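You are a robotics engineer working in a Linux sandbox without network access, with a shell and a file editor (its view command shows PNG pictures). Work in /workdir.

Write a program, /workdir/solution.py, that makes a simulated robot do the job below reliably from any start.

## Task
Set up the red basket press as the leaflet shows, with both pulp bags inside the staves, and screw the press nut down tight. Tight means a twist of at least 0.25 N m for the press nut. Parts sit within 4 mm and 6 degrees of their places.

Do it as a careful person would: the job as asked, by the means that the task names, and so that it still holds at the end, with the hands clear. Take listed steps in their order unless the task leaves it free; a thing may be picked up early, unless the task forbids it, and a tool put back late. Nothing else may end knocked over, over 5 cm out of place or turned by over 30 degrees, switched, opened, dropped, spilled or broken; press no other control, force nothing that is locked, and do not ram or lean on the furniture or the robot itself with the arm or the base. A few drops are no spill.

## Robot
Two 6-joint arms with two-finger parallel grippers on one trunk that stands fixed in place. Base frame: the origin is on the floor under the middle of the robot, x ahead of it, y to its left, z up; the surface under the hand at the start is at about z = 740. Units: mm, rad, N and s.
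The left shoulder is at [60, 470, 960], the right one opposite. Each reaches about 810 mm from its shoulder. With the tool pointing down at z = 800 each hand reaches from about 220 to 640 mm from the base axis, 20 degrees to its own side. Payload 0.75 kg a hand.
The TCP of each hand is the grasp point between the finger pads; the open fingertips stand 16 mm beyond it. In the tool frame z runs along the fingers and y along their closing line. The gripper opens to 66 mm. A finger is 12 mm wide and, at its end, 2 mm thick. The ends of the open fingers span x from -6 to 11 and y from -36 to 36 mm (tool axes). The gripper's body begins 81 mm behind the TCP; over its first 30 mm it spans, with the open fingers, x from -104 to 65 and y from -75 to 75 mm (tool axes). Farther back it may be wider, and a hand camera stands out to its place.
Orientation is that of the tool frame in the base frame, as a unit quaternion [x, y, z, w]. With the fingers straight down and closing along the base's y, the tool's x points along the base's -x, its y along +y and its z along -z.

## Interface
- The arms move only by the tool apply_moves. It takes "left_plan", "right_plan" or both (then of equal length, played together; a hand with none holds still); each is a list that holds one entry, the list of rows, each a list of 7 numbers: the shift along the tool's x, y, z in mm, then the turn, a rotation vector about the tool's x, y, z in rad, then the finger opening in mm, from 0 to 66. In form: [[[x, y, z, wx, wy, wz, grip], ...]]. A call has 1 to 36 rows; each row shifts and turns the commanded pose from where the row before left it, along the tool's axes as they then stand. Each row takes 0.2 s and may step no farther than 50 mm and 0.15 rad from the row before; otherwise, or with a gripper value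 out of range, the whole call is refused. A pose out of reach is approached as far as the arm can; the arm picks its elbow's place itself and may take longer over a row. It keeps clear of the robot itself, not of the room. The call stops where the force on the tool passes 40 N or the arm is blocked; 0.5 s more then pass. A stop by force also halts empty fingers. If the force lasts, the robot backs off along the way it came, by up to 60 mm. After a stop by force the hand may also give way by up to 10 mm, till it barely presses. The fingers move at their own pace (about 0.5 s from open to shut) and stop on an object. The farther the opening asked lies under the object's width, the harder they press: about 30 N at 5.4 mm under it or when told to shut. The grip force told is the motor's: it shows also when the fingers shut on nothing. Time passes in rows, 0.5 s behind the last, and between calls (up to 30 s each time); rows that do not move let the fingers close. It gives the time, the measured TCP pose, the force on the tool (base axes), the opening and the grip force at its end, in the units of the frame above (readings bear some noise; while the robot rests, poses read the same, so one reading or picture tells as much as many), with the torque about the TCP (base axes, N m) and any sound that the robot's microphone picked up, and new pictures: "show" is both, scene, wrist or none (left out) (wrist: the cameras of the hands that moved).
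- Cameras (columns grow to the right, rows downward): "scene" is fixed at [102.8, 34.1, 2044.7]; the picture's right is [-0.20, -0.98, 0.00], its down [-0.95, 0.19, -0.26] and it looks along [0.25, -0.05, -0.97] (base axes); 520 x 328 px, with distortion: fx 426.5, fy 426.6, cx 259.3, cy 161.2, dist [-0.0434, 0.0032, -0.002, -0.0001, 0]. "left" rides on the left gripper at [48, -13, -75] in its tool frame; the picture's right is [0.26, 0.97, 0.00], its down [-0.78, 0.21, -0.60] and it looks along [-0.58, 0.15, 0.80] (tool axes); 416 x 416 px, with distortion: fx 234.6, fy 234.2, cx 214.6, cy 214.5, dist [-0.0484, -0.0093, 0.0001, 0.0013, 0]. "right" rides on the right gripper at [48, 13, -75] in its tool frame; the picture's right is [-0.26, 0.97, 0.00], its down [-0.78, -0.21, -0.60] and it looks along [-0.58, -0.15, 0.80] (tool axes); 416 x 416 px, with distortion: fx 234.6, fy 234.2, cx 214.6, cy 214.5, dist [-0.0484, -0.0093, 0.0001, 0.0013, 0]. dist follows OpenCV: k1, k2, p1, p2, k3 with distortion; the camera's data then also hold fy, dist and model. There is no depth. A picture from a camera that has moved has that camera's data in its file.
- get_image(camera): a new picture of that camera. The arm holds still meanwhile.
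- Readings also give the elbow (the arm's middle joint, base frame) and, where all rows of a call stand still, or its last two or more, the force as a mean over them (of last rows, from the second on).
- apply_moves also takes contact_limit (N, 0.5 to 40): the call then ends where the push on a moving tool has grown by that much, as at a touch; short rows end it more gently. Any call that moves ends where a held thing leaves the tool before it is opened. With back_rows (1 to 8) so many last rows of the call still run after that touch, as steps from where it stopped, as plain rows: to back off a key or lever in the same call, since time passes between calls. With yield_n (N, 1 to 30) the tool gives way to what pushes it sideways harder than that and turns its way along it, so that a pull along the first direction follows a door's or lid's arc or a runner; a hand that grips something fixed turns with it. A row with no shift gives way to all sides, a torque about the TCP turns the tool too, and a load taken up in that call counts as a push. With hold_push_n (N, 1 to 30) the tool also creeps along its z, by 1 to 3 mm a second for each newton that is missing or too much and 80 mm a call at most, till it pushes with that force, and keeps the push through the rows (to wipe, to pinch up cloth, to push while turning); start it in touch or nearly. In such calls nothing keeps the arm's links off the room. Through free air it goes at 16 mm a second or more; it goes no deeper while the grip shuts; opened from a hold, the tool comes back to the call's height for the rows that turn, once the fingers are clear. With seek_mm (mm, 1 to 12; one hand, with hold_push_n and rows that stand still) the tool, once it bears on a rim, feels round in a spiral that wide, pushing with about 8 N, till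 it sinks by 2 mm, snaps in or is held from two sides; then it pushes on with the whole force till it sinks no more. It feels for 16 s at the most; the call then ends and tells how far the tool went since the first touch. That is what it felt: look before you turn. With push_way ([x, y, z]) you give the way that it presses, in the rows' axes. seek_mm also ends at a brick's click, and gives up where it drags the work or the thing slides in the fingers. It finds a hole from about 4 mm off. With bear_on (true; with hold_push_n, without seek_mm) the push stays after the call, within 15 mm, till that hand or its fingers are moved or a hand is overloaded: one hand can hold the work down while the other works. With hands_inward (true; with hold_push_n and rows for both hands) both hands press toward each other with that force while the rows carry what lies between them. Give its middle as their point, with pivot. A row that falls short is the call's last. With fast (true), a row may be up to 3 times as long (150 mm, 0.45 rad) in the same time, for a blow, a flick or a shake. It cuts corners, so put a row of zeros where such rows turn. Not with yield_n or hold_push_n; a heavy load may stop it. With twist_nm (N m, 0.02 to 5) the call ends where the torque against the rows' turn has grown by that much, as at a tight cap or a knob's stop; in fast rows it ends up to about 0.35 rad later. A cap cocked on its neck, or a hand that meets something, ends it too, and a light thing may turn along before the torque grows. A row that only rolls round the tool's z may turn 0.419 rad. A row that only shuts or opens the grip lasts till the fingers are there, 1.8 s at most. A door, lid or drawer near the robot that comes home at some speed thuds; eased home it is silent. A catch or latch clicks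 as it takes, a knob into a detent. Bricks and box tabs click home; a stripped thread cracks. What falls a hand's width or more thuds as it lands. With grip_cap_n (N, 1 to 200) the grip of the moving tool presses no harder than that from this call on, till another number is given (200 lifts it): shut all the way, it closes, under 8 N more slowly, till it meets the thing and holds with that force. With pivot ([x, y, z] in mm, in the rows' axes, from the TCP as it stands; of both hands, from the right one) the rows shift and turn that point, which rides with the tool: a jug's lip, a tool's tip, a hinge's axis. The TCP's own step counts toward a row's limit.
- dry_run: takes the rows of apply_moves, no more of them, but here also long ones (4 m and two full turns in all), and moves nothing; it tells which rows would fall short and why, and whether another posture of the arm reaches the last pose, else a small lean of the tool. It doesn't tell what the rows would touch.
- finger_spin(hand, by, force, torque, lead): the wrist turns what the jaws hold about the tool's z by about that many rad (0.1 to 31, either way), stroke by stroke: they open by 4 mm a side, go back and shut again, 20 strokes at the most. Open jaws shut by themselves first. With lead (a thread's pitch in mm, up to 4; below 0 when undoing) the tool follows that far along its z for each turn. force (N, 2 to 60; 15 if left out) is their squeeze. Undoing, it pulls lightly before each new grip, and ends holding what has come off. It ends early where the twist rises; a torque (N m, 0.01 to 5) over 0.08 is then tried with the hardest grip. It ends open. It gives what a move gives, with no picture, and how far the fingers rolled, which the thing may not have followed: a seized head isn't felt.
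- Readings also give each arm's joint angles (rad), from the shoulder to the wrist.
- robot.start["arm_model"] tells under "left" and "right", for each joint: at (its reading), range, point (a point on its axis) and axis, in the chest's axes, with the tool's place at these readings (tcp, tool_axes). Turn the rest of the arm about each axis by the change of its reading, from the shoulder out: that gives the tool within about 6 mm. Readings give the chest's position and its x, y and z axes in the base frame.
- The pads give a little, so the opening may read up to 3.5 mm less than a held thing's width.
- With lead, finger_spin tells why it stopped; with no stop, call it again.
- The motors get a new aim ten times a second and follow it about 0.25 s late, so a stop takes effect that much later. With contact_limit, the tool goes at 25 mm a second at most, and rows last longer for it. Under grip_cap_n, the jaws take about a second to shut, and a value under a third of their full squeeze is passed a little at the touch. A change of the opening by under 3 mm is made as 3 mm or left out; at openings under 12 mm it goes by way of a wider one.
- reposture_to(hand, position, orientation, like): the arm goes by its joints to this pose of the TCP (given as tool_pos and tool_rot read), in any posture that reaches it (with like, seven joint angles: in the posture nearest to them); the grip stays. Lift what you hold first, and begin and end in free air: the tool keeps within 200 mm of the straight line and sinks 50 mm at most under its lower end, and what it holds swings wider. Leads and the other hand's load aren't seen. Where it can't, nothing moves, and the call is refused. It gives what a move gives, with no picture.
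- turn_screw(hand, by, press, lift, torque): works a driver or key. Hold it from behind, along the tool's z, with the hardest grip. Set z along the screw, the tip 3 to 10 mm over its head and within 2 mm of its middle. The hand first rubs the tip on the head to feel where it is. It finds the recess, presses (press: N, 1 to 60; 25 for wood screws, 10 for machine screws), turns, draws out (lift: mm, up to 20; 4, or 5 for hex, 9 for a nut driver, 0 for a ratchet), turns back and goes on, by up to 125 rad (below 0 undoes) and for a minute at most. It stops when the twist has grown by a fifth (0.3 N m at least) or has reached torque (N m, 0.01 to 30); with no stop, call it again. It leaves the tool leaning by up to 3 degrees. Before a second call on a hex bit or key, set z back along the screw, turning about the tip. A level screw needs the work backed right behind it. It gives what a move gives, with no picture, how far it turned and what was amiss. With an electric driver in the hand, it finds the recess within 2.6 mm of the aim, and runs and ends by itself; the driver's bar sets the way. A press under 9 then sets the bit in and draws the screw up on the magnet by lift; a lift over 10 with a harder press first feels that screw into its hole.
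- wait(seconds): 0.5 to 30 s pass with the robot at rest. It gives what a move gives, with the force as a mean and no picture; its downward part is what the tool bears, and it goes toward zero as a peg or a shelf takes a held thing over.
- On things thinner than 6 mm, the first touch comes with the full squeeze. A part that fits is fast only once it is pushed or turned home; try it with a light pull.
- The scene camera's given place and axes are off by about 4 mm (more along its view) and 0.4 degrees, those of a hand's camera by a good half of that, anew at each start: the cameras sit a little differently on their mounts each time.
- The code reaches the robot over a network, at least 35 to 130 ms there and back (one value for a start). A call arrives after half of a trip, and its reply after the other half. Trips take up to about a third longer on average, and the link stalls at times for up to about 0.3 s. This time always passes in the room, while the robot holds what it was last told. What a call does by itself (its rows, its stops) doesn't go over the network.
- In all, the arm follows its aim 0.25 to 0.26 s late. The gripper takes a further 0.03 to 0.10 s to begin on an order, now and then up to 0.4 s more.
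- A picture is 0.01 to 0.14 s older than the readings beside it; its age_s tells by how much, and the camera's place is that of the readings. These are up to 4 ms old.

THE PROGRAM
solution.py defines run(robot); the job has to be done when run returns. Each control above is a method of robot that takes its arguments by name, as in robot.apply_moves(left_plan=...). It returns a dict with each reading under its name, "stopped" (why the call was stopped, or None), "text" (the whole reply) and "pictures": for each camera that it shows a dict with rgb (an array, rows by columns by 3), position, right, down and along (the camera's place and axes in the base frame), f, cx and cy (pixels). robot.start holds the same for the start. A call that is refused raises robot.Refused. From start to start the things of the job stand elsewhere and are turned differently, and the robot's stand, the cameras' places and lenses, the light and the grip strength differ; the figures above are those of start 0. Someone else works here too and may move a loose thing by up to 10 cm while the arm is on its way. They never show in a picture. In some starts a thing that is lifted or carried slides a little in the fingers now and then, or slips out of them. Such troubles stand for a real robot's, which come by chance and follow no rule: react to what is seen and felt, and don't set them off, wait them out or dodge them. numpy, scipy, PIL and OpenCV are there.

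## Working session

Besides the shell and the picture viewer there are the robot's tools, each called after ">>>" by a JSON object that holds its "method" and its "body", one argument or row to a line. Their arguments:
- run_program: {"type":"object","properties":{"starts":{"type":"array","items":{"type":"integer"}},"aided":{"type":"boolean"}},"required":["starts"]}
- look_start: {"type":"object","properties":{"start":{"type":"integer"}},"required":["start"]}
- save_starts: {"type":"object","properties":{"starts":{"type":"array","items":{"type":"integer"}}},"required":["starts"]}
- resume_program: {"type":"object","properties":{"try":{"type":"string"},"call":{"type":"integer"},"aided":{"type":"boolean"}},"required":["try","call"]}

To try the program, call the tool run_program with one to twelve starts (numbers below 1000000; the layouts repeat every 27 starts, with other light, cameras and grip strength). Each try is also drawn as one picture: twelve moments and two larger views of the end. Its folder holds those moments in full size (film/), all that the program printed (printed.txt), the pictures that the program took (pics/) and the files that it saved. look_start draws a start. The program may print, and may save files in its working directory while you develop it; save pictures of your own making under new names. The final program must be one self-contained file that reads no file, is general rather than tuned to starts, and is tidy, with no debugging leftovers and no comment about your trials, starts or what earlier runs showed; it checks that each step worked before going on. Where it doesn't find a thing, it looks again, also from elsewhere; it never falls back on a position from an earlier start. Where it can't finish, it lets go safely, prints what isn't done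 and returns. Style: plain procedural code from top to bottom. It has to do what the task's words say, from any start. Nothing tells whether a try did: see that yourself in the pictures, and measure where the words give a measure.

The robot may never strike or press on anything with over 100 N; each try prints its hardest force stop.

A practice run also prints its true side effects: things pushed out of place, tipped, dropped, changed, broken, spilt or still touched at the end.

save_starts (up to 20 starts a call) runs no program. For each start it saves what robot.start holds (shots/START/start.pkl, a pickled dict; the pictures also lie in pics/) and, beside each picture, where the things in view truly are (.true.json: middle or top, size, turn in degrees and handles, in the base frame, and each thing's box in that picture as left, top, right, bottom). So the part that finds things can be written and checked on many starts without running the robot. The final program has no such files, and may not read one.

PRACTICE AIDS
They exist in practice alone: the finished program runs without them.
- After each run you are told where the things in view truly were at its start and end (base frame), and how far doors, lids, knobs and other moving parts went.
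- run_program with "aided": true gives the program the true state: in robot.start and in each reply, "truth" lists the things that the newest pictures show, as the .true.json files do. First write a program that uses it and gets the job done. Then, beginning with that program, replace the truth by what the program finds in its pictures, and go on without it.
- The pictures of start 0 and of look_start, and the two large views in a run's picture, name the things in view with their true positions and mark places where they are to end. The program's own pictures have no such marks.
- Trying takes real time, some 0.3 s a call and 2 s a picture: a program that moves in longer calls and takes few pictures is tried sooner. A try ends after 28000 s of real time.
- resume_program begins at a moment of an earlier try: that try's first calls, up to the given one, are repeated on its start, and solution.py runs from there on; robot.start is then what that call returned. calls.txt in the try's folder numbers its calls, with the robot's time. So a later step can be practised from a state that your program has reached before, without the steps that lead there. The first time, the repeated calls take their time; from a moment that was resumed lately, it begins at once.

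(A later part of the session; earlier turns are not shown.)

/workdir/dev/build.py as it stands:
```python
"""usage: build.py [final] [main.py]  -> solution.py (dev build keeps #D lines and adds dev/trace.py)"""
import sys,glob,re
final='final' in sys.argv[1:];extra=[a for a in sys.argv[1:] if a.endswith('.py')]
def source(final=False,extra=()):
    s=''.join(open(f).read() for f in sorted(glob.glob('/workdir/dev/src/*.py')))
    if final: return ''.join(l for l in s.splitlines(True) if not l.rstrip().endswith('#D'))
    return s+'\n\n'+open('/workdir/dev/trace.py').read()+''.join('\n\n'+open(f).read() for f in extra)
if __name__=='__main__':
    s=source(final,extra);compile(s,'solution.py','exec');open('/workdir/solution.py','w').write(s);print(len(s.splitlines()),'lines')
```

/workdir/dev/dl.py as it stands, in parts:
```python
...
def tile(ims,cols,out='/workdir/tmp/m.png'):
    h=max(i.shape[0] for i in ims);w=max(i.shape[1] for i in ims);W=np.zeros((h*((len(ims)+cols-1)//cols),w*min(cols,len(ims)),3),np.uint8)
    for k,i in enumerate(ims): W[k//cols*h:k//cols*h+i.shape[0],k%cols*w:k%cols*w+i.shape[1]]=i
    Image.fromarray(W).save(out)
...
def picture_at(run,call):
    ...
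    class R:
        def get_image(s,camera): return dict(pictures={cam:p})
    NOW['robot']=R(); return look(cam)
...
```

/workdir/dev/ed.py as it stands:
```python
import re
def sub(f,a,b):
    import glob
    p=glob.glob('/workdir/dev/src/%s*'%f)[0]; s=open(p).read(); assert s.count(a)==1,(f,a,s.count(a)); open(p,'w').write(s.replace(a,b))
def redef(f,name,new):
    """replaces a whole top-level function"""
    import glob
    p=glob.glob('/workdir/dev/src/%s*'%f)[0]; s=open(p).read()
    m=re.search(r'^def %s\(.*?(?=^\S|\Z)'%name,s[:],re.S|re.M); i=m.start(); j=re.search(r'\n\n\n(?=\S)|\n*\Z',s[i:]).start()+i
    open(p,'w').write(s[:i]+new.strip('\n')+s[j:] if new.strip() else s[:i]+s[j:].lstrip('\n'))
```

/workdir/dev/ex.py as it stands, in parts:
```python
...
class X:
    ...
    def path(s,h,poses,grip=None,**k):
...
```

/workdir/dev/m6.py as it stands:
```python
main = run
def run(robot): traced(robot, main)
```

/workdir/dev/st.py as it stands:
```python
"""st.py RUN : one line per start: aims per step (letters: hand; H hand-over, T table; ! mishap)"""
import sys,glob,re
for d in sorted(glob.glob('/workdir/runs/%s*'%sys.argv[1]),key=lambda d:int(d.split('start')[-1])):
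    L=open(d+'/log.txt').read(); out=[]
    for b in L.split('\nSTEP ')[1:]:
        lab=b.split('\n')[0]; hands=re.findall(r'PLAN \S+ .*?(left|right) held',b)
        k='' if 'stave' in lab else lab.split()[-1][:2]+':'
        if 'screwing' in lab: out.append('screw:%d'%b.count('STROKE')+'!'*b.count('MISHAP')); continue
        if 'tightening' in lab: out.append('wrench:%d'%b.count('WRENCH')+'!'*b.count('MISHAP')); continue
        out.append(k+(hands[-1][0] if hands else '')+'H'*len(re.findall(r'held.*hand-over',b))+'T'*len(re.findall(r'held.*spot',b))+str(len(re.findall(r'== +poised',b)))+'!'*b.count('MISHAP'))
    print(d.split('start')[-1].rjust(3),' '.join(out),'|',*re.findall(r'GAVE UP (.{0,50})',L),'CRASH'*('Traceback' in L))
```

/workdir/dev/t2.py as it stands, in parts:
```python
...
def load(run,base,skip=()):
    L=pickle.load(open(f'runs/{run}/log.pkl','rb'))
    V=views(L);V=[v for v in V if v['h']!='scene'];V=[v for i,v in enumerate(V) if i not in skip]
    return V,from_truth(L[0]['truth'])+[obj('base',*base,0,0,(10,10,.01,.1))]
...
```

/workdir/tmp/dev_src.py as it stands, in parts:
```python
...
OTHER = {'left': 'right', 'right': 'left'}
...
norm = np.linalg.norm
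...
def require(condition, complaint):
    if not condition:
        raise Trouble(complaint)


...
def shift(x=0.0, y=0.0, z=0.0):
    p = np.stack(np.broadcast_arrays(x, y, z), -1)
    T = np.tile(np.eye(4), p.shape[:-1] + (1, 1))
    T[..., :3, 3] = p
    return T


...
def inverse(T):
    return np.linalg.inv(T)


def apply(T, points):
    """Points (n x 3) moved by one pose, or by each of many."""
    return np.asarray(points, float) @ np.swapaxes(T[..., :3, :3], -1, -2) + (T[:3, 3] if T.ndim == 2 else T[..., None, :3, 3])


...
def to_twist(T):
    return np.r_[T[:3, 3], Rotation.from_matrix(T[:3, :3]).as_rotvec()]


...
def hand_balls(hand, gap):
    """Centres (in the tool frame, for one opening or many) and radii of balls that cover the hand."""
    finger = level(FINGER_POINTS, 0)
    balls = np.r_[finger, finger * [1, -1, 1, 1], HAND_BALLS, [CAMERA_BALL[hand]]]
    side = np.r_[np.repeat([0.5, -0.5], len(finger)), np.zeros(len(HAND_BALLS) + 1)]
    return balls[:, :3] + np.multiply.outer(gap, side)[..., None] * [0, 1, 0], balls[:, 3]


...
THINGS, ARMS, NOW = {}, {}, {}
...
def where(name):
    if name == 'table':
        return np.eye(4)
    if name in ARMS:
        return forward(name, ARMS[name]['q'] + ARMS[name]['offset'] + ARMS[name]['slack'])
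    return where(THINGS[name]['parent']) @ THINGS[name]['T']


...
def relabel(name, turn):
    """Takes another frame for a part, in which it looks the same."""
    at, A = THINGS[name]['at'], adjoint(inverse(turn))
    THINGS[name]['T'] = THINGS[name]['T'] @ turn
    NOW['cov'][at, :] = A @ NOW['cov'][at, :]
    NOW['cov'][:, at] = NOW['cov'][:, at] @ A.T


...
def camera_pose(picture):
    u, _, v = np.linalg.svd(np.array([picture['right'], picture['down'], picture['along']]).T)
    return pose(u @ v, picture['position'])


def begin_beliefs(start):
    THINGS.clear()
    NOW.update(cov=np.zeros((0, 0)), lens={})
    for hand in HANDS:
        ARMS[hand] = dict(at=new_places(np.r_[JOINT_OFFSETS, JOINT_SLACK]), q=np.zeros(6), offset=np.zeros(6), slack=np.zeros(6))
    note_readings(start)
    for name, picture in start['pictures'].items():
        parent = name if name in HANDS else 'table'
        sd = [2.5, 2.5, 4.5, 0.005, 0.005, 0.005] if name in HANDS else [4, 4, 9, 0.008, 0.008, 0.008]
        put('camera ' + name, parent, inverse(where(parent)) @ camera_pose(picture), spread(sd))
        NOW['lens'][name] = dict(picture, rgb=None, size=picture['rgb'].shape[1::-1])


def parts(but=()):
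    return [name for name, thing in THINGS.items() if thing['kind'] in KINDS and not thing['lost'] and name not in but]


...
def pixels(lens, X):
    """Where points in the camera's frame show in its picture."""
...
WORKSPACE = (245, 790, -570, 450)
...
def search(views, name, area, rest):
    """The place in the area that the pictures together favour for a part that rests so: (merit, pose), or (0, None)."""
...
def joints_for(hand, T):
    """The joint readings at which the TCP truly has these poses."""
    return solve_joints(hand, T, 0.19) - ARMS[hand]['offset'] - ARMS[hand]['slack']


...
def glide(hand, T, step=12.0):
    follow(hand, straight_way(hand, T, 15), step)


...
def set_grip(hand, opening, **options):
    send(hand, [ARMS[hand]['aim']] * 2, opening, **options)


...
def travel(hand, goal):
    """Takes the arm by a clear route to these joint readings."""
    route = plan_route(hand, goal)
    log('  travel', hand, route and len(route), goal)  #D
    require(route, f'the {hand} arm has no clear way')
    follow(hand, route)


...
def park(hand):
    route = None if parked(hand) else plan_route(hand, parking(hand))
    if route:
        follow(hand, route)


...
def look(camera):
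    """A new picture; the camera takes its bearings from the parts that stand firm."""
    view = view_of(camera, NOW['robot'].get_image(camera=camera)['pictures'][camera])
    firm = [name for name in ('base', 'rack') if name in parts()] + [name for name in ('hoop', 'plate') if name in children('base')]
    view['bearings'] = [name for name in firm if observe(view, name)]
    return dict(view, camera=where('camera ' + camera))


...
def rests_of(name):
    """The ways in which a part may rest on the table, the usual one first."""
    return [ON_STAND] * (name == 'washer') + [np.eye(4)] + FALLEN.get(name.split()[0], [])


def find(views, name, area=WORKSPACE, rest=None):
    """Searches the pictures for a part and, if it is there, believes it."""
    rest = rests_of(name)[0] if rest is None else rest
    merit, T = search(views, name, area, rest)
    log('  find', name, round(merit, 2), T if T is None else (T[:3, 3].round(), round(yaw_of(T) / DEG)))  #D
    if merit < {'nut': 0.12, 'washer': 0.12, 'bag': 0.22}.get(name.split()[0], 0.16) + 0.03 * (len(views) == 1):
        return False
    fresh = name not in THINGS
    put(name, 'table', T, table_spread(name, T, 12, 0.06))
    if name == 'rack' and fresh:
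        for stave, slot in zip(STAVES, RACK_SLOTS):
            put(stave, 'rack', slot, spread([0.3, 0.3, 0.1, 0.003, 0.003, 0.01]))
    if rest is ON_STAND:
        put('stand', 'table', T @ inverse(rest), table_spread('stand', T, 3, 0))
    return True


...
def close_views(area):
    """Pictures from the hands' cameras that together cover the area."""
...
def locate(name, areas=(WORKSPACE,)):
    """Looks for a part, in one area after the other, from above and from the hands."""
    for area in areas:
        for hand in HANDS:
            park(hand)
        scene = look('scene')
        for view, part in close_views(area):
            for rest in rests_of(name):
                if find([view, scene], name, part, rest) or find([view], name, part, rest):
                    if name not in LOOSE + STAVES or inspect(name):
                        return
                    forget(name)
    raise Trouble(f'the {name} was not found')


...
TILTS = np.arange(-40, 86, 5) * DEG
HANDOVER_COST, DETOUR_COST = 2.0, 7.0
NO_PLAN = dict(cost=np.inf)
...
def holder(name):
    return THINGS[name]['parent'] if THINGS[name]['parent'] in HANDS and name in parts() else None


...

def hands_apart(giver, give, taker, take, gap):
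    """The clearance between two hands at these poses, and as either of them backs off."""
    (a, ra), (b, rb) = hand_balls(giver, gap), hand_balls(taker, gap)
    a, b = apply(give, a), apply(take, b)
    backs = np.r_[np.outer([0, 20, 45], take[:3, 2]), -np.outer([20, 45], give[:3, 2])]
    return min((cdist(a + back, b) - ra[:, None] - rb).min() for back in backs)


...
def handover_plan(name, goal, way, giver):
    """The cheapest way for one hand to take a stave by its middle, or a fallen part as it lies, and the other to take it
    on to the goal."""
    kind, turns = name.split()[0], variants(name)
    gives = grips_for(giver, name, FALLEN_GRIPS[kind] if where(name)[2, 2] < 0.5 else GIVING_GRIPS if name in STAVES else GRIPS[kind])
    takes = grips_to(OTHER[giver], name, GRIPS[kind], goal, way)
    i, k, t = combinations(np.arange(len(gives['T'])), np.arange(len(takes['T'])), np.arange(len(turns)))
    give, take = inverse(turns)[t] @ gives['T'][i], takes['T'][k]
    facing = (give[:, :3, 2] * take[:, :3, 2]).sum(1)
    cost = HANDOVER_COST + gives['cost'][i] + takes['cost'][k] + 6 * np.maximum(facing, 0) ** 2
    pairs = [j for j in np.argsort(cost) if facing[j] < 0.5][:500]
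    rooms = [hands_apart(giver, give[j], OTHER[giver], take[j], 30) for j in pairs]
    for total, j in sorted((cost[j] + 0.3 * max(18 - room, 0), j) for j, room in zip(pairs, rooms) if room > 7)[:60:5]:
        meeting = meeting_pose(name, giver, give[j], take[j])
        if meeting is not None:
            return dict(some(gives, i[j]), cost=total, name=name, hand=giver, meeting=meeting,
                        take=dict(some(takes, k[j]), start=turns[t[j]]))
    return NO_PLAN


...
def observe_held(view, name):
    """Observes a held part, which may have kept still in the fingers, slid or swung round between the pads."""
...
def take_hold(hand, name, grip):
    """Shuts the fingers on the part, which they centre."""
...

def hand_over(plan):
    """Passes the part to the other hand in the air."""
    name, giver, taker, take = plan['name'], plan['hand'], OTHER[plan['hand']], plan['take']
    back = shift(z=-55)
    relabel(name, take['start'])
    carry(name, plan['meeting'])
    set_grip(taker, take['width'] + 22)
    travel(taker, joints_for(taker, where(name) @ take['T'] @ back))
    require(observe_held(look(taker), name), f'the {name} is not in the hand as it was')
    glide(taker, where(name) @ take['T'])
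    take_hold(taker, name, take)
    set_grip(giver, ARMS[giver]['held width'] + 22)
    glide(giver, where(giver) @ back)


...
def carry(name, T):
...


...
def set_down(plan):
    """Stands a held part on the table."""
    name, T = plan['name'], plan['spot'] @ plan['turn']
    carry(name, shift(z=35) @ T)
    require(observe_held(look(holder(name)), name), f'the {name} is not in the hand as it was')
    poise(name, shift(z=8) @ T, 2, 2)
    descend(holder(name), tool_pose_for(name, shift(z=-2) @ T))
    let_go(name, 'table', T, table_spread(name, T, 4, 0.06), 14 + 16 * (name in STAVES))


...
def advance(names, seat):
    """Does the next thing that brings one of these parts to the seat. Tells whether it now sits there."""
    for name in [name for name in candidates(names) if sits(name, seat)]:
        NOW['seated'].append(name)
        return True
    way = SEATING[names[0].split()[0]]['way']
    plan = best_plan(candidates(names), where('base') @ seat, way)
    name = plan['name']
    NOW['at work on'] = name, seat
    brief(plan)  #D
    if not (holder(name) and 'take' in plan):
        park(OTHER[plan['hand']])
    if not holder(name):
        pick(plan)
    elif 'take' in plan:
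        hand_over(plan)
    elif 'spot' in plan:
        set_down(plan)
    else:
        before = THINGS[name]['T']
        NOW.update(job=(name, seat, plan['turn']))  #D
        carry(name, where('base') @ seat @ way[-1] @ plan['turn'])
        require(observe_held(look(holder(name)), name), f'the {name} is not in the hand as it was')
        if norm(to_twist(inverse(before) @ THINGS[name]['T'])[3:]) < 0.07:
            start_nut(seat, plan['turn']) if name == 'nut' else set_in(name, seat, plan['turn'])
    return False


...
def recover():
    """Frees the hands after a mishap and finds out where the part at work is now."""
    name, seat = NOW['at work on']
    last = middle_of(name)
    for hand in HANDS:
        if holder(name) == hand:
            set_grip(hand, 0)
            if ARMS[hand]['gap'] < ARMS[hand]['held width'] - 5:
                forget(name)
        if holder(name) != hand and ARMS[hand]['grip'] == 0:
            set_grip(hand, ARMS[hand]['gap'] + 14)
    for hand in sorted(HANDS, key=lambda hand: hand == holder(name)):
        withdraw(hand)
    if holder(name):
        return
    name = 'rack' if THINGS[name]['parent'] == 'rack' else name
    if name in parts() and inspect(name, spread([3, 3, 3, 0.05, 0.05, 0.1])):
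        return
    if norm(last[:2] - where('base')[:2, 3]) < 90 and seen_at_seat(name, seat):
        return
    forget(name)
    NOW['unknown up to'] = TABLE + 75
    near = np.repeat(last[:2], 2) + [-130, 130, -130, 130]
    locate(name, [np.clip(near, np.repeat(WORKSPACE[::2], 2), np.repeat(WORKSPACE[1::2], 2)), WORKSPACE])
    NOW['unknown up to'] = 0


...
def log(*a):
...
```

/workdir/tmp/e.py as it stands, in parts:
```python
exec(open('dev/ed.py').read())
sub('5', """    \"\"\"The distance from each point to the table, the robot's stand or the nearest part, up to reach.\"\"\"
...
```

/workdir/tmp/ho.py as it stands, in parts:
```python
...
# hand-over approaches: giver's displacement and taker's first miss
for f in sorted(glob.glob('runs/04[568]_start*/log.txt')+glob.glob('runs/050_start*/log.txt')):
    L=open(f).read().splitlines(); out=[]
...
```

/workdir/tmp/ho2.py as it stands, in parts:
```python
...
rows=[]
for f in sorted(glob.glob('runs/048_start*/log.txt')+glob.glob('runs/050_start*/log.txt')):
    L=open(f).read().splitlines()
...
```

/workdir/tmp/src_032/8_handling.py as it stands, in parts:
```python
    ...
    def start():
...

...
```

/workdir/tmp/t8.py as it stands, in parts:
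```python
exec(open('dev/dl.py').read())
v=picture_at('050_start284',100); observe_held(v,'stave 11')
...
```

```bash
cd /workdir; export OMP_NUM_THREADS=1 OPENBLAS_NUM_THREADS=1; cat > tmp/tb.py <<'E'
exec(open('dev/dl.py').read())
import re
seen={};ims=[]
for d in sorted(glob.glob('runs/04[568]_start*')+glob.glob('runs/050_start*')):
    s=int(d.split('start')[1])%27
    if s in seen: continue
    L=open(d+'/log.txt').read()
    P={m.group(1):np.array([float(v) for v in m.group(2).split(',')]) for m in re.finditer(r'find ([\w ]+?) [\d.]+ \(array\(\[(.*?)\]\)',L[:L.find('CHECKPOINT survey')])}
    if 'base' not in P: continue
    b=P['base'];seen[s]=b
    o=np.array([p[:2]-b[:2] for n,p in P.items() if n not in('base','leaflet')])
    print(s,b[:2],o.min(0),o.max(0),P['leaflet'][:2]-b[:2])
    # top view of the table plane from the first scene picture
    if len(ims)<8:
        j=json.load(open(d+'/pics/000_scene.json')) if os.path.exists(d+'/pics/000_scene.json') else None
        st=pickle.load(open('shots/%d/start.pkl'%s,'rb'));p=st['pictures']['scene']
        x,y=np.meshgrid(np.arange(400,-450,-2.5),np.arange(700,-700,-2.5),indexing='ij')
        X=apply(inverse(camera_pose(p)),np.c_[x.ravel()+b[0],y.ravel()+b[1],np.full(x.size,740.)])
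        uv=pixels(p,X).astype(np.float32).reshape(x.shape+(2,))
        im=cv2.remap(p['rgb'],uv[...,0],uv[...,1],cv2.INTER_LINEAR)
        for k in range(-400,401,100): im[int((400-k)/2.5),::8]=255
        for k in range(-600,701,100): im[::8,int((700-k)/2.5)]=255
        cv2.putText(im,'%d %s'%(s,b[:2]),(4,16),0,.55,(255,255,0),1);ims.append(im)
tile(ims,2)
E
python tmp/tb.py
```

```text
0 [473. -53.] [-181. -346.] [ 88. 268.] [ 199. -112.]
3 [461.   3.] [-176. -377.] [115. 256.] [ 199. -126.]
4 [477. -48.] [-132. -363.] [112. 232.] [ 218. -114.]
5 [470. -39.] [-156. -361.] [ 78. 261.] [ 184. -146.]
6 [522. -52.] [-172. -359.] [ 48. 290.] [162.   1.]
7 [486. -47.] [-183. -364.] [129. 270.] [185. -92.]
8 [479.   5.] [-199. -388.] [ 96. 278.] [164. -35.]
10 [471. -51.] [-170. -378.] [118. 256.] [180. -20.]
12 [473. -91.] [-166. -375.] [ 67. 233.] [ 204. -145.]
14 [ 473. -149.] [-211. -365.] [ 61. 291.] [200. -72.]
16 [ 516. -153.] [-175. -361.] [113. 253.] [161. -25.]
26 [ 510. -142.] [-175. -399.] [ 99. 261.] [ 175. -157.]
1 [518. -99.] [-166. -410.] [109. 250.] [175. -99.]
15 [534.  53.] [-196. -356.] [ 52. 185.] [204. -72.]
17 [470.   1.] [-165. -416.] [233. 254.] [182.   8.]
18 [472.  -1.] [-191. -373.] [181. 264.] [220. -84.]
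20 [ 470. -101.] [-158. -399.] [231. 280.] [203. -41.]
21 [522.  61.] [-170. -377.] [184. 257.] [195. -52.]
25 [464.   4.] [-143. -407.] [130. 264.] [ 185. -114.]
2 [521.  51.] [-176. -369.] [ 76. 221.] [170. -98.]
9 [468. -11.] [-189. -376.] [257. 280.] [198. -24.]
11 [ 470. -105.] [-173. -389.] [266. 284.] [197. -72.]
13 [586.   2.] [-205. -365.] [103. 227.] [201. -95.]
19 [474.  98.] [-188. -409.] [ 59. 263.] [ 191. -163.]
22 [524. -38.] [-171. -394.] [112. 280.] [160. -20.]
23 [471.  -2.] [-171. -367.] [255. 279.] [198. -39.]
24 [524.  55.] [-176. -411.] [ 78. 269.] [ 183. -175.]
```

View /workdir/tmp/m.png

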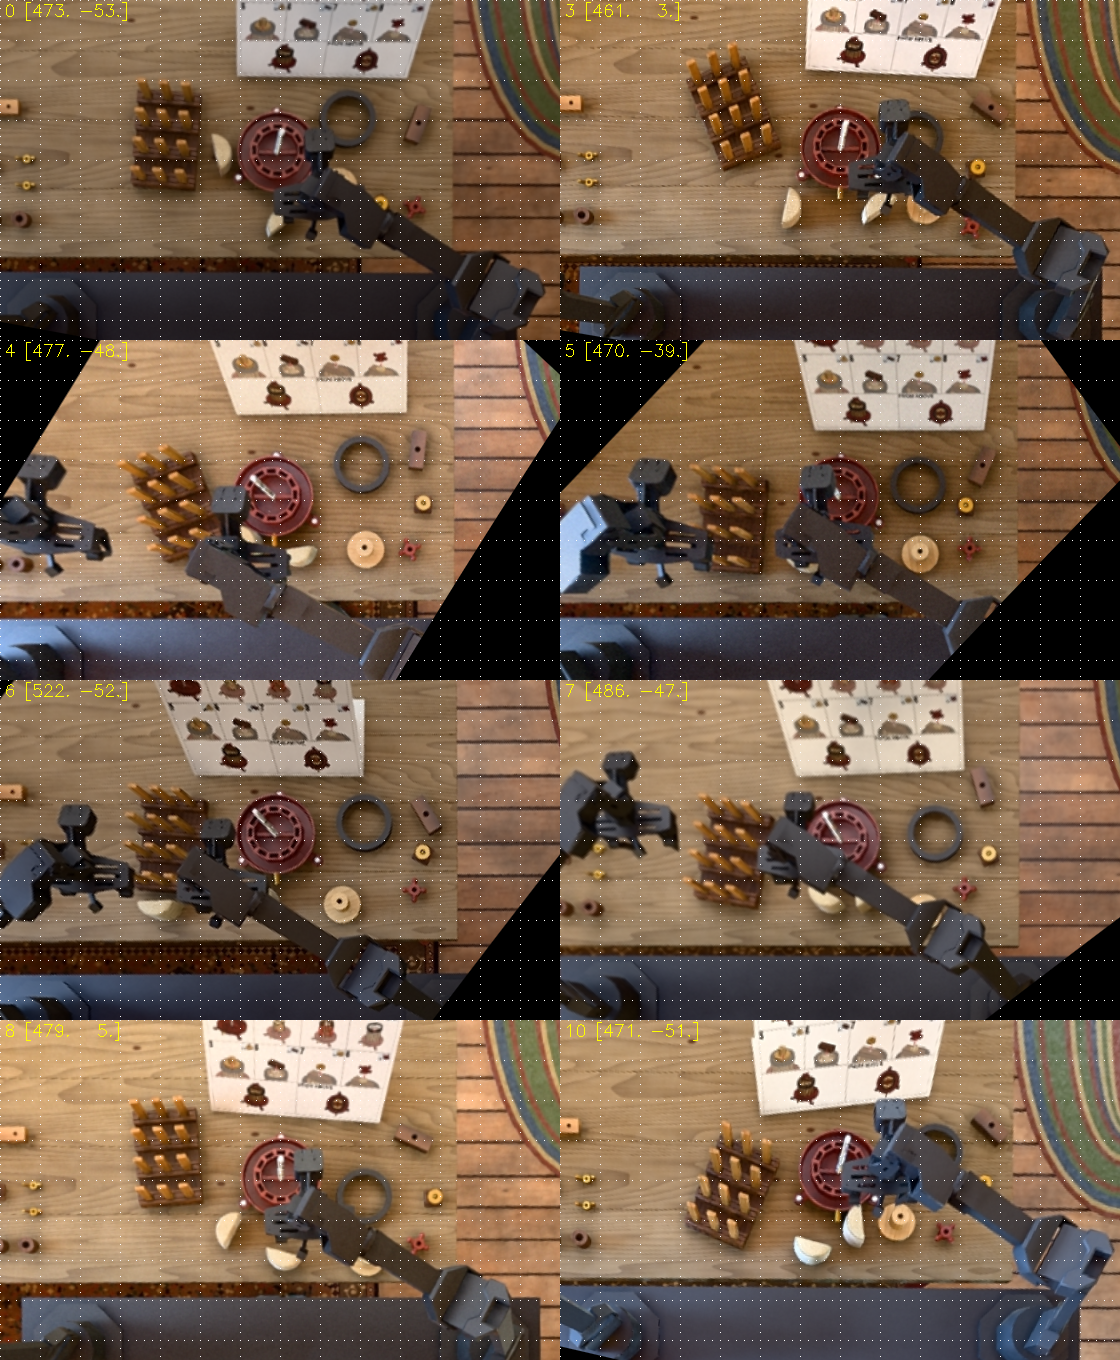

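```bash
cd /workdir; cat tmp/slips.py; for f in runs/04[2-9]_start*/log.txt runs/050_start*/log.txt; do grep -n -B1 "MISHAP.*left the tool" $f | grep -o "move#[0-9]* [a-z]* [0-9]*\|at \[[^]]*\]" | tr '\n' ' ' | sed "s|^|$f |;s|$|\n|"; done; ls runs/050_start283
```

```text
import glob,re,sys
for d in sorted(glob.glob('runs/04[0-9]_*')+glob.glob('runs/03[0-9]_*')+glob.glob('runs/05[0-9]_*')):
    try: L=open(d+'/log.txt').read().splitlines()
    except: continue
    plan='';shut=0
    for i,l in enumerate(L):
        if l.startswith('PLAN'): plan=' '.join(l.split()[2:])[:48]
        if 'move#' in l and 'STOP' in l and 'left the tool' in l:
            at=re.search(r'at \[(.*?)\]',l).group(1); row=re.search(r'row (\d+)',l).group(1)
            nxt=[x.strip()[:60] for x in L[i:i+60] if x.startswith('  find')][:3]
            print(d[5:],l.split()[0],'row',row,'/',l.split()[2],'|',plan,'|',at,'|',nxt[-1:] )
runs/045_start114/log.txt move#664 right 7 at [515.2 -47.6 993.5] 
runs/045_start134/log.txt move#579 right 20 at [ 550.3 -342.3  920.7] 
runs/046_start231/log.txt move#551 right 7 at [518.4  44.4 979.9] 
runs/046_start241/log.txt move#59 left 8 at [589.2 139.4 842.6] move#549 right 31 at [ 487.3 -154.1  910.6] 
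runs/048_start232/log.txt move#580 right 6 at [ 457.8 -481.7  795.8] 
runs/048_start244/log.txt move#481 right 8 at [ 352.5 -295.9  824.6] 
runs/048_start245/log.txt move#493 right 21 at [479.3 -54.  951.4] 
runs/048_start246/log.txt move#438 right 21 at [ 565.5 -187.6  886.5] 
runs/048_start249/log.txt move#457 left 18 at [ 412.6  -28.5 1062.1] 
runs/050_start283/log.txt move#387 left 10 at [434.6  91.1 993.2] 
runs/050_start288/log.txt move#274 left 34 at [ 399.    69.6 1069.6] 
calls.pkl
calls.txt
ck
film
film.png
log.txt
pics
printed.txt
solution.py
```

```bash
cd /workdir; export OMP_NUM_THREADS=1 OPENBLAS_NUM_THREADS=1; python - <<'E'
exec(open('dev/ed.py').read())
redef('8','hand_over','''
def kept_still(hand, name, within):
    """Looks at a held part with this hand's camera and tells whether it has turned less than this in the fingers."""
    before = THINGS[name]['T']
    require(observe_held(look(hand), name), f'the {name} is not in the hand as it was')
    return norm(to_twist(inverse(before) @ THINGS[name]['T'])[3:]) < within


def hand_over(plan):
    """Passes the part to the other hand in the air, unless it is seen to have swung round."""
    name, giver, taker, take = plan['name'], plan['hand'], OTHER[plan['hand']], plan['take']
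    relabel(name, take['start'])
    carry(name, plan['meeting'])
    set_grip(taker, take['width'] + HANDOVER_SLACK)
    travel(taker, joints_for(taker, where(name) @ take['T'] @ shift(z=-55)))
    if kept_still(taker, name, 0.2):
        for back in (38, 20, 0):
            glide(taker, where(name) @ take['T'] @ shift(z=-back), 7)
            log('   approach', back, to_twist(inverse(where(name) @ take['T'] @ shift(z=-back)) @ where(taker))[:3])  #D
        take_hold(taker, name, take)
        set_grip(giver, ARMS[giver]['held width'] + HANDOVER_SLACK)
        glide(giver, where(giver) @ shift(z=-55))
''')
sub('7',"HANDOVER_COST, DETOUR_COST = 2.0, 7.0","HANDOVER_COST, DETOUR_COST, HANDOVER_SLACK = 2.0, 7.0, 25")
redef('7','hands_apart','''
def hands_apart(giver, give, take, widths):
    """The clearance between the two open hands at these poses, and as either of them backs off."""
    (a, ra), (b, rb) = (hand_balls(hand, min(width + HANDOVER_SLACK, 66)) for hand, width in zip((giver, OTHER[giver]), widths))
    a, b = apply(give, a), apply(take, b)
    backs = np.r_[np.outer([0, 20, 45], take[:3, 2]), -np.outer([20, 45], give[:3, 2])]
    return min((cdist(a + back, b) - ra[:, None] - rb).min() for back in backs)
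''')
sub('7',"rooms = [hands_apart(giver, give[j], OTHER[giver], take[j], 30) for j in pairs]","rooms = [hands_apart(giver, give[j], take[j], (gives['width'][i[j]], takes['width'][k[j]])) for j in pairs]")
sub('9',"""    if not (holder(name) and 'take' in plan):
        park(OTHER[plan['hand']])
""","""    park(OTHER[plan['hand']])
""")
sub('9',"""        before = THINGS[name]['T']
        NOW.update""","""        NOW.update""")
sub('9',"""        require(observe_held(look(holder(name)), name), f'the {name} is not in the hand as it was')
        if norm(to_twist(inverse(before) @ THINGS[name]['T'])[3:]) < 0.07:
""","""        if kept_still(holder(name), name, 0.07):
""")
sub('6','''def find(views, name, area=WORKSPACE, rest=None):
    """Searches the pictures for a part and, if it is there, believes it."""
    rest = rests_of(name)[0] if rest is None else rest
    merit, T = search(views, name, area, rest)
''','''def within_table(area):
    """What lies within the workspace and the table of an area (x from, x to, y from, y to)."""
    corner = where('base')[:2, 3] + TABLE_CORNER if 'base' in parts() else WORKSPACE[::2]
    return np.clip(area, np.repeat(corner, 2), np.repeat(WORKSPACE[1::2], 2))


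def find(views, name, area, rest=None):
    """Searches the pictures for a part and, if it is there, believes it."""
    rest = rests_of(name)[0] if rest is None else rest
    merit, T = search(views, name, area, rest)
''')
E
grep -n "WORKSPACE\|find(\|locate(" dev/src/*.py
```

```text
dev/src/4_search.py:5:WORKSPACE = (245, 790, -570, 450)
dev/src/6_survey.py:25:    corner = where('base')[:2, 3] + TABLE_CORNER if 'base' in parts() else WORKSPACE[::2]
dev/src/6_survey.py:26:    return np.clip(area, np.repeat(corner, 2), np.repeat(WORKSPACE[1::2], 2))
dev/src/6_survey.py:29:def find(views, name, area, rest=None):
dev/src/6_survey.py:66:def locate(name, areas=(WORKSPACE,)):
dev/src/6_survey.py:74:                if find([view, scene], name, part, rest) or find([view], name, part, rest):
dev/src/6_survey.py:98:    for name, area in (('leaflet', (650, 900, -400, 200)), ('base', WORKSPACE), ('rack', WORKSPACE)):
dev/src/6_survey.py:99:        if find([scene], name, area):
dev/src/6_survey.py:102:            locate(name, [area])
dev/src/6_survey.py:118:    for name in [name for name in LOOSE if not find(views, name)]:
dev/src/6_survey.py:119:        locate(name)
dev/src/9_run.py:95:    locate(name, [np.clip(near, np.repeat(WORKSPACE[::2], 2), np.repeat(WORKSPACE[1::2], 2)), WORKSPACE])
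```

```bash
cd /workdir; export OMP_NUM_THREADS=1 OPENBLAS_NUM_THREADS=1; python - <<'E'
exec(open('dev/ed.py').read())
redef('6','within_table','''
def on_table(area):
    """An area (x from, x to, y from, y to) less what lies beyond the table's near and right edges."""
    return np.maximum(area, np.repeat(where('base')[:2, 3] + TABLE_CORNER if 'base' in parts() else WORKSPACE[::2], 2))
''')
sub('6',"def find(views, name, area, rest=None):","def find(views, name, area=WORKSPACE, rest=None):")
sub('6',"merit, T = search(views, name, area, rest)","merit, T = search(views, name, on_table(area), rest)")
sub('6',"for view, part in close_views(area):","for view, part in close_views(on_table(area)):")
sub('4',"WORKSPACE = (245, 790, -570, 450)\n","WORKSPACE = (245, 790, -570, 450)\n# Where the table's near right corner is from the base, which is screwed to it.\nTABLE_CORNER = np.array([-245, -435])\n")
sub('9',"""    near = np.repeat(last[:2], 2) + [-130, 130, -130, 130]
    locate(name, [np.clip(near, np.repeat(WORKSPACE[::2], 2), np.repeat(WORKSPACE[1::2], 2)), WORKSPACE])
""","""    locate(name, [on_table(np.repeat(last[:2], 2)) + [-130, 130, -130, 130], WORKSPACE])
""")
E
python dev/build.py dev/m6.py; python dev/undef.py; (timeout 500 python tmp/t7.py 050_start289 block 1 5 | cut -c1-150 &  timeout 500 python tmp/t7.py 050_start289 stave 1 6 | cut -c1-150; wait)
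```

```text
2184 lines
undefined set()
unused set()
 free in height {'seat', 'mouth', 'name'}
2089 lines; longest 159
[560. -85.] room 58.0 PLAN #442 block right pick cost 11.9 t-90 z12 w23 -> hand-over t15 z15 w35
[512. -43.] room 40.0 PLAN #442 block right pick cost 7.1 t-90 z12 w23 -> hand-over t20 z15 w35
[257. 105.] room 48.0 PLAN #442 block left pick cost 8.7 t-90 z12 w23 -> hand-over t70 z15 w35
[ 403. -163.] room 27.0 PLAN #442 block left pick cost 10.7 t-90 z12 w23 -> hand-over t70 z15 w35
[ 304. -117.] room 67.0 PLAN #442 block left pick cost 8.9 t-90 z12 w23 -> hand-over t70 z15 w35
[341. 231.] room 30.0 PLAN #288 stave 0 left pick cost 18.8 t85 z95 w20
[314.  82.] room 6.0 PLAN #288 stave 0 right pick cost 13.3 t-70 z55 w20 -> hand-over t10 z95 w9
[640. 217.] room 55.0 PLAN #288 stave 0 left pick cost 5.6 t-110 z25 w20 -> hand-over t10 z95 w9
[484. -82.] room 0.0 no hand can bring the stave 0 to its place 33
[0.71 0.7  0.  ] [('left', 0), ('right', 0)]
[266. 202.] room 70.0 PLAN #288 stave 0 left pick cost 4.8 t-90 z25 w20 -> hand-over t10 z95 w9
[349. 303.] room 21.0 PLAN #288 stave 0 left pick cost 5.2 t-90 z25 w20 -> hand-over t10 z95 w9
```

>>> {"method": "run_program", "body": {
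  "starts": [311,310,298,302]
}}

```text
start 311: the program ran to its end; ended at 2199 s after 919 calls; force stops 0; side effects: none; picture: runs/051_start311/film.png
truly, at the start (base frame, mm): oak stave middle [352.0, 110.0, 803.0], turned -81.0 degrees; oak stave middle [360.0, 60.0, 803.0], turned -81.0 degrees; oak stave middle [369.0, 11.0, 803.0], turned -81.0 degrees; oak stave middle [418.0, 120.0, 803.0], turned -81.0 degrees; oak stave middle [426.0, 71.0, 803.0], turned -81.0 degrees; oak stave middle [434.0, 22.0, 803.0], turned -81.0 degrees; oak stave middle [483.0, 131.0, 803.0], turned -81.0 degrees; oak stave middle [491.0, 82.0, 803.0], turned -81.0 degrees; oak stave middle [499.0, 32.0, 803.0], turned -81.0 degrees; oak stave middle [548.0, 142.0, 803.0], turned -81.0 degrees; oak stave middle [556.0, 93.0, 803.0], turned -81.0 degrees; oak stave middle [564.0, 43.0, 803.0], turned -81.0 degrees; pulp bag middle [288.0, 136.0, 775.0], turned -99.0 degrees; pulp bag middle [310.0, -162.0, 775.0], turned 58.0 degrees; iron hoop middle [531.0, -321.0, 751.0], turned -158.0 degrees; pressing plate middle [336.0, -376.0, 765.0], turned -141.0 degrees
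truly, at the end (base frame, mm): oak stave middle [422.0, -178.0, 825.0], turned 120.0 degrees; oak stave middle [421.0, -122.0, 825.0], turned -120.0 degrees; oak stave middle [414.0, -150.0, 825.0], turned 90.0 degrees; oak stave middle [442.0, -198.0, 825.0], turned 150.0 degrees; oak stave middle [442.0, -101.0, 825.0], turned -150.0 degrees; oak stave middle [526.0, -150.0, 825.0], turned -90.0 degrees; oak stave middle [518.0, -178.0, 825.0], turned -120.0 degrees; oak stave middle [470.0, -206.0, 825.0], turned -180.0 degrees; oak stave middle [470.0, -94.0, 825.0], turned -180.0 degrees; oak stave middle [518.0, -122.0, 825.0], turned 120.0 degrees; oak stave middle [498.0, -198.0, 825.0], turned -150.0 degrees; pulp bag middle [496.0, -147.0, 805.0], turned -91.0 degrees; pulp bag middle [442.0, -149.0, 805.0], turned 88.0 degrees; iron hoop middle [469.0, -150.0, 872.0], turned -7.0 degrees; pressing plate middle [469.0, -151.0, 865.0], turned 114.0 degrees; pressing block middle [469.0, -150.0, 902.0], turned 90.0 degrees
The press is set up and its nut is tight.

start 310: the program ran to its end; ended at 2608 s after 1234 calls; force stops 0; side effects: none; picture: runs/051_start310/film.png
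truly, at the start (base frame, mm): oak stave middle [411.0, 288.0, 803.0], turned -95.0 degrees; oak stave middle [407.0, 238.0, 803.0], turned -95.0 degrees; oak stave middle [402.0, 189.0, 803.0], turned -95.0 degrees; oak stave middle [477.0, 282.0, 803.0], turned -95.0 degrees; oak stave middle [473.0, 233.0, 803.0], turned -95.0 degrees; oak stave middle [468.0, 183.0, 803.0], turned -95.0 degrees; oak stave middle [543.0, 277.0, 803.0], turned -95.0 degrees; oak stave middle [538.0, 227.0, 803.0], turned -95.0 degrees; oak stave middle [534.0, 177.0, 803.0], turned -95.0 degrees; oak stave middle [608.0, 271.0, 803.0], turned -95.0 degrees; oak stave middle [604.0, 221.0, 803.0], turned -95.0 degrees; oak stave middle [600.0, 171.0, 803.0], turned -95.0 degrees; pulp bag middle [415.0, 66.0, 775.0], turned 0.0 degrees; pulp bag middle [407.0, -25.0, 775.0], turned -104.0 degrees; iron hoop middle [639.0, -168.0, 751.0], turned 13.0 degrees; pressing plate middle [481.0, -201.0, 765.0], turned -175.0 degrees
truly, at the end (base frame, mm): oak stave middle [618.0, -28.0, 825.0], turned -120.0 degrees; oak stave middle [514.0, 0.0, 825.0], turned -90.0 degrees; oak stave middle [626.0, 0.0, 825.0], turned 90.0 degrees; oak stave middle [542.0, 49.0, 825.0], turned -150.0 degrees; oak stave middle [598.0, -48.0, 825.0], turned -150.0 degrees; oak stave middle [542.0, -49.0, 825.0], turned -31.0 degrees; oak stave middle [521.0, 28.0, 825.0], turned -120.0 degrees; oak stave middle [522.0, -28.0, 825.0], turned -60.0 degrees; oak stave middle [619.0, 28.0, 825.0], turned -60.0 degrees; oak stave middle [570.0, 55.0, 825.0], turned 0.0 degrees; pulp bag middle [543.0, 1.0, 805.0], turned 89.0 degrees; iron hoop middle [570.0, 0.0, 872.0], turned 18.0 degrees; pressing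 plate middle [570.0, 1.0, 865.0], turned -159.0 degrees; pressing block middle [569.0, 0.0, 902.0], turned -90.0 degrees; thrust washer middle [570.0, 0.0, 917.0], turned -168.0 degrees; press nut middle [570.0, 0.0, 931.0], turned -83.0 degrees
The press is set up and its nut is tight.

start 298: the program ran to its end; ended at 2108 s after 901 calls; force stops 0; side effects: none; picture: runs/051_start298/film.png
truly, at the start (base frame, mm): oak stave middle [329.0, 205.0, 803.0], turned -94.0 degrees; oak stave middle [325.0, 155.0, 803.0], turned -94.0 degrees; oak stave middle [321.0, 105.0, 803.0], turned -94.0 degrees; oak stave middle [395.0, 200.0, 803.0], turned -94.0 degrees; oak stave middle [391.0, 150.0, 803.0], turned -94.0 degrees; oak stave middle [387.0, 100.0, 803.0], turned -94.0 degrees; oak stave middle [460.0, 195.0, 803.0], turned -94.0 degrees; oak stave middle [456.0, 145.0, 803.0], turned -94.0 degrees; oak stave middle [453.0, 95.0, 803.0], turned -94.0 degrees; oak stave middle [526.0, 190.0, 803.0], turned -94.0 degrees; oak stave middle [522.0, 140.0, 803.0], turned -94.0 degrees; oak stave middle [518.0, 90.0, 803.0], turned -94.0 degrees; pulp bag middle [352.0, -37.0, 775.0], turned 169.0 degrees; pulp bag middle [397.0, -171.0, 775.0], turned -94.0 degrees; iron hoop middle [511.0, -324.0, 751.0], turned -97.0 degrees; pressing plate middle [361.0, -298.0, 765.0], turned 69.0 degrees
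truly, at the end (base frame, mm): oak stave middle [548.0, -51.0, 825.0], turned -30.0 degrees; oak stave middle [492.0, -51.0, 825.0], turned -150.0 degrees; oak stave middle [472.0, -128.0, 825.0], turned -60.0 degrees; oak stave middle [569.0, -72.0, 825.0], turned -60.0 degrees; oak stave middle [548.0, -148.0, 825.0], turned -150.0 degrees; oak stave middle [492.0, -148.0, 825.0], turned 150.0 degrees; oak stave middle [520.0, -44.0, 825.0], turned 180.0 degrees; oak stave middle [471.0, -72.0, 825.0], turned -120.0 degrees; oak stave middle [520.0, -156.0, 825.0], turned -180.0 degrees; oak stave middle [568.0, -128.0, 825.0], turned -120.0 degrees; oak stave middle [464.0, -100.0, 825.0], turned -90.0 degrees; oak stave middle [576.0, -100.0, 825.0], turned -90.0 degrees; pulp bag middle [545.0, -99.0, 805.0], turned -89.0 degrees; pulp bag middle [494.0, -98.0, 805.0], turned 90.0 degrees; iron hoop middle [520.0, -100.0, 872.0], turned 110.0 degrees; pressing plate middle [519.0, -100.0, 865.0], turned 16.0 degrees
The press is set up and its nut is tight.

start 302: the program ran to its end; ended at 2153 s after 969 calls; force stops 0; side effects: none; picture: runs/051_start302/film.png
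truly, at the start (base frame, mm): oak stave middle [317.0, 274.0, 803.0], turned -94.0 degrees; oak stave middle [313.0, 224.0, 803.0], turned -94.0 degrees; oak stave middle [309.0, 174.0, 803.0], turned -94.0 degrees; oak stave middle [383.0, 269.0, 803.0], turned -94.0 degrees; oak stave middle [379.0, 219.0, 803.0], turned -94.0 degrees; oak stave middle [375.0, 169.0, 803.0], turned -94.0 degrees; oak stave middle [448.0, 263.0, 803.0], turned -94.0 degrees; oak stave middle [445.0, 214.0, 803.0], turned -94.0 degrees; oak stave middle [441.0, 164.0, 803.0], turned -94.0 degrees; oak stave middle [514.0, 258.0, 803.0], turned -94.0 degrees; oak stave middle [510.0, 208.0, 803.0], turned -94.0 degrees; oak stave middle [506.0, 159.0, 803.0], turned -94.0 degrees; pulp bag middle [312.0, 26.0, 775.0], turned 98.0 degrees; pulp bag middle [294.0, -113.0, 775.0], turned 108.0 degrees; iron hoop middle [507.0, -240.0, 751.0], turned -9.0 degrees; pressing plate middle [338.0, -245.0, 765.0], turned -82.0 degrees
truly, at the end (base frame, mm): oak stave middle [526.0, -50.0, 825.0], turned -90.0 degrees; oak stave middle [470.0, 6.0, 825.0], turned -180.0 degrees; oak stave middle [442.0, -98.0, 825.0], turned 150.0 degrees; oak stave middle [518.0, -78.0, 825.0], turned -120.0 degrees; oak stave middle [442.0, -1.0, 825.0], turned -150.0 degrees; oak stave middle [422.0, -22.0, 825.0], turned -120.0 degrees; oak stave middle [519.0, -22.0, 825.0], turned -60.0 degrees; oak stave middle [498.0, -98.0, 825.0], turned -150.0 degrees; oak stave middle [421.0, -78.0, 825.0], turned -60.0 degrees; oak stave middle [470.0, -105.0, 825.0], turned -180.0 degrees; oak stave middle [414.0, -50.0, 825.0], turned -90.0 degrees; pulp bag middle [442.0, -49.0, 805.0], turned 90.0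 degrees; iron hoop middle [470.0, -47.0, 872.0], turned 126.0 degrees; pressing plate middle [470.0, -49.0, 865.0], turned -156.0 degrees; pressing block middle [470.0, -50.0, 902.0], turned -90.0 degrees; thrust washer middle [469.0, -50.0, 917.0], turned 116.0 degrees
The press is set up and its nut is tight.
```

```bash
cd /workdir; python dev/st.py 051; python - <<'E'
import glob,re,numpy as np
np.set_printoptions(precision=1,suppress=True)
R={}
for f in glob.glob('runs/051_start*/log.txt'):
    for m in re.finditer(r'approach (\d+) \[(.*?)\]',open(f).read()):
        R.setdefault(int(m.group(1)),[]).append(np.array(m.group(2).split(),float))
for k,v in R.items():
    v=np.abs(np.array(v)); print(k,len(v),np.median(v,0),v.max(0))
E
grep -n "MISHAP" runs/051_start*/log.txt
```

```text
298 ba:r1 ba:r1 l1 r1 l1 rH1 rH1 r1 rH1 rH1 rHH1! r1 r1 rH1 ho:r1 pl:r1 bl:r1 wa:r1 screw:25 | 
302 ba:r1 ba:r1 l1 rH1 l3 l1 l1 rH1 rH1 rH2 rH1 l1 l1! l1 ho:r1! pl:r1 bl:r2 wa:r1 screw:25 | 
310 ba:l1! ba:rT1 rH1 l1 l1 l1 rH2 rH1 rH1 rH2 rH1! rH1 l1 l1 ho:r1 pl:r1 bl:r1 wa:r1 screw:51 | 
311 ba:r1 ba:r1 rH2 l1 r1 r1 rH1 rH1 rH1 rH1 r3 rH1 r2 r1 ho:r1 pl:r1 bl:r1 wa:r1 screw:25 | 
38 24 [1.6 1.6 2.8] [ 9.6  5.8 14. ]
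20 24 [0.5 0.9 0.6] [3.4 4.6 6.3]
0 24 [0.5 0.6 0.5] [1.7 2.1 1.7]
runs/051_start298/log.txt:835:MISHAP #351 the left arm was stopped (stopped in row 8 (left hand): the held thing left the tool; the commanded pose is now the measured one)
runs/051_start302/log.txt:1134:MISHAP #477 the stave 6 is not where it was
runs/051_start302/log.txt:1270:MISHAP #533 the hoop is not where it was
runs/051_start310/log.txt:86:MISHAP #36 the fingers did not shut on the bag 0
runs/051_start310/log.txt:1024:MISHAP #433 the stave 4 is not where it was
```

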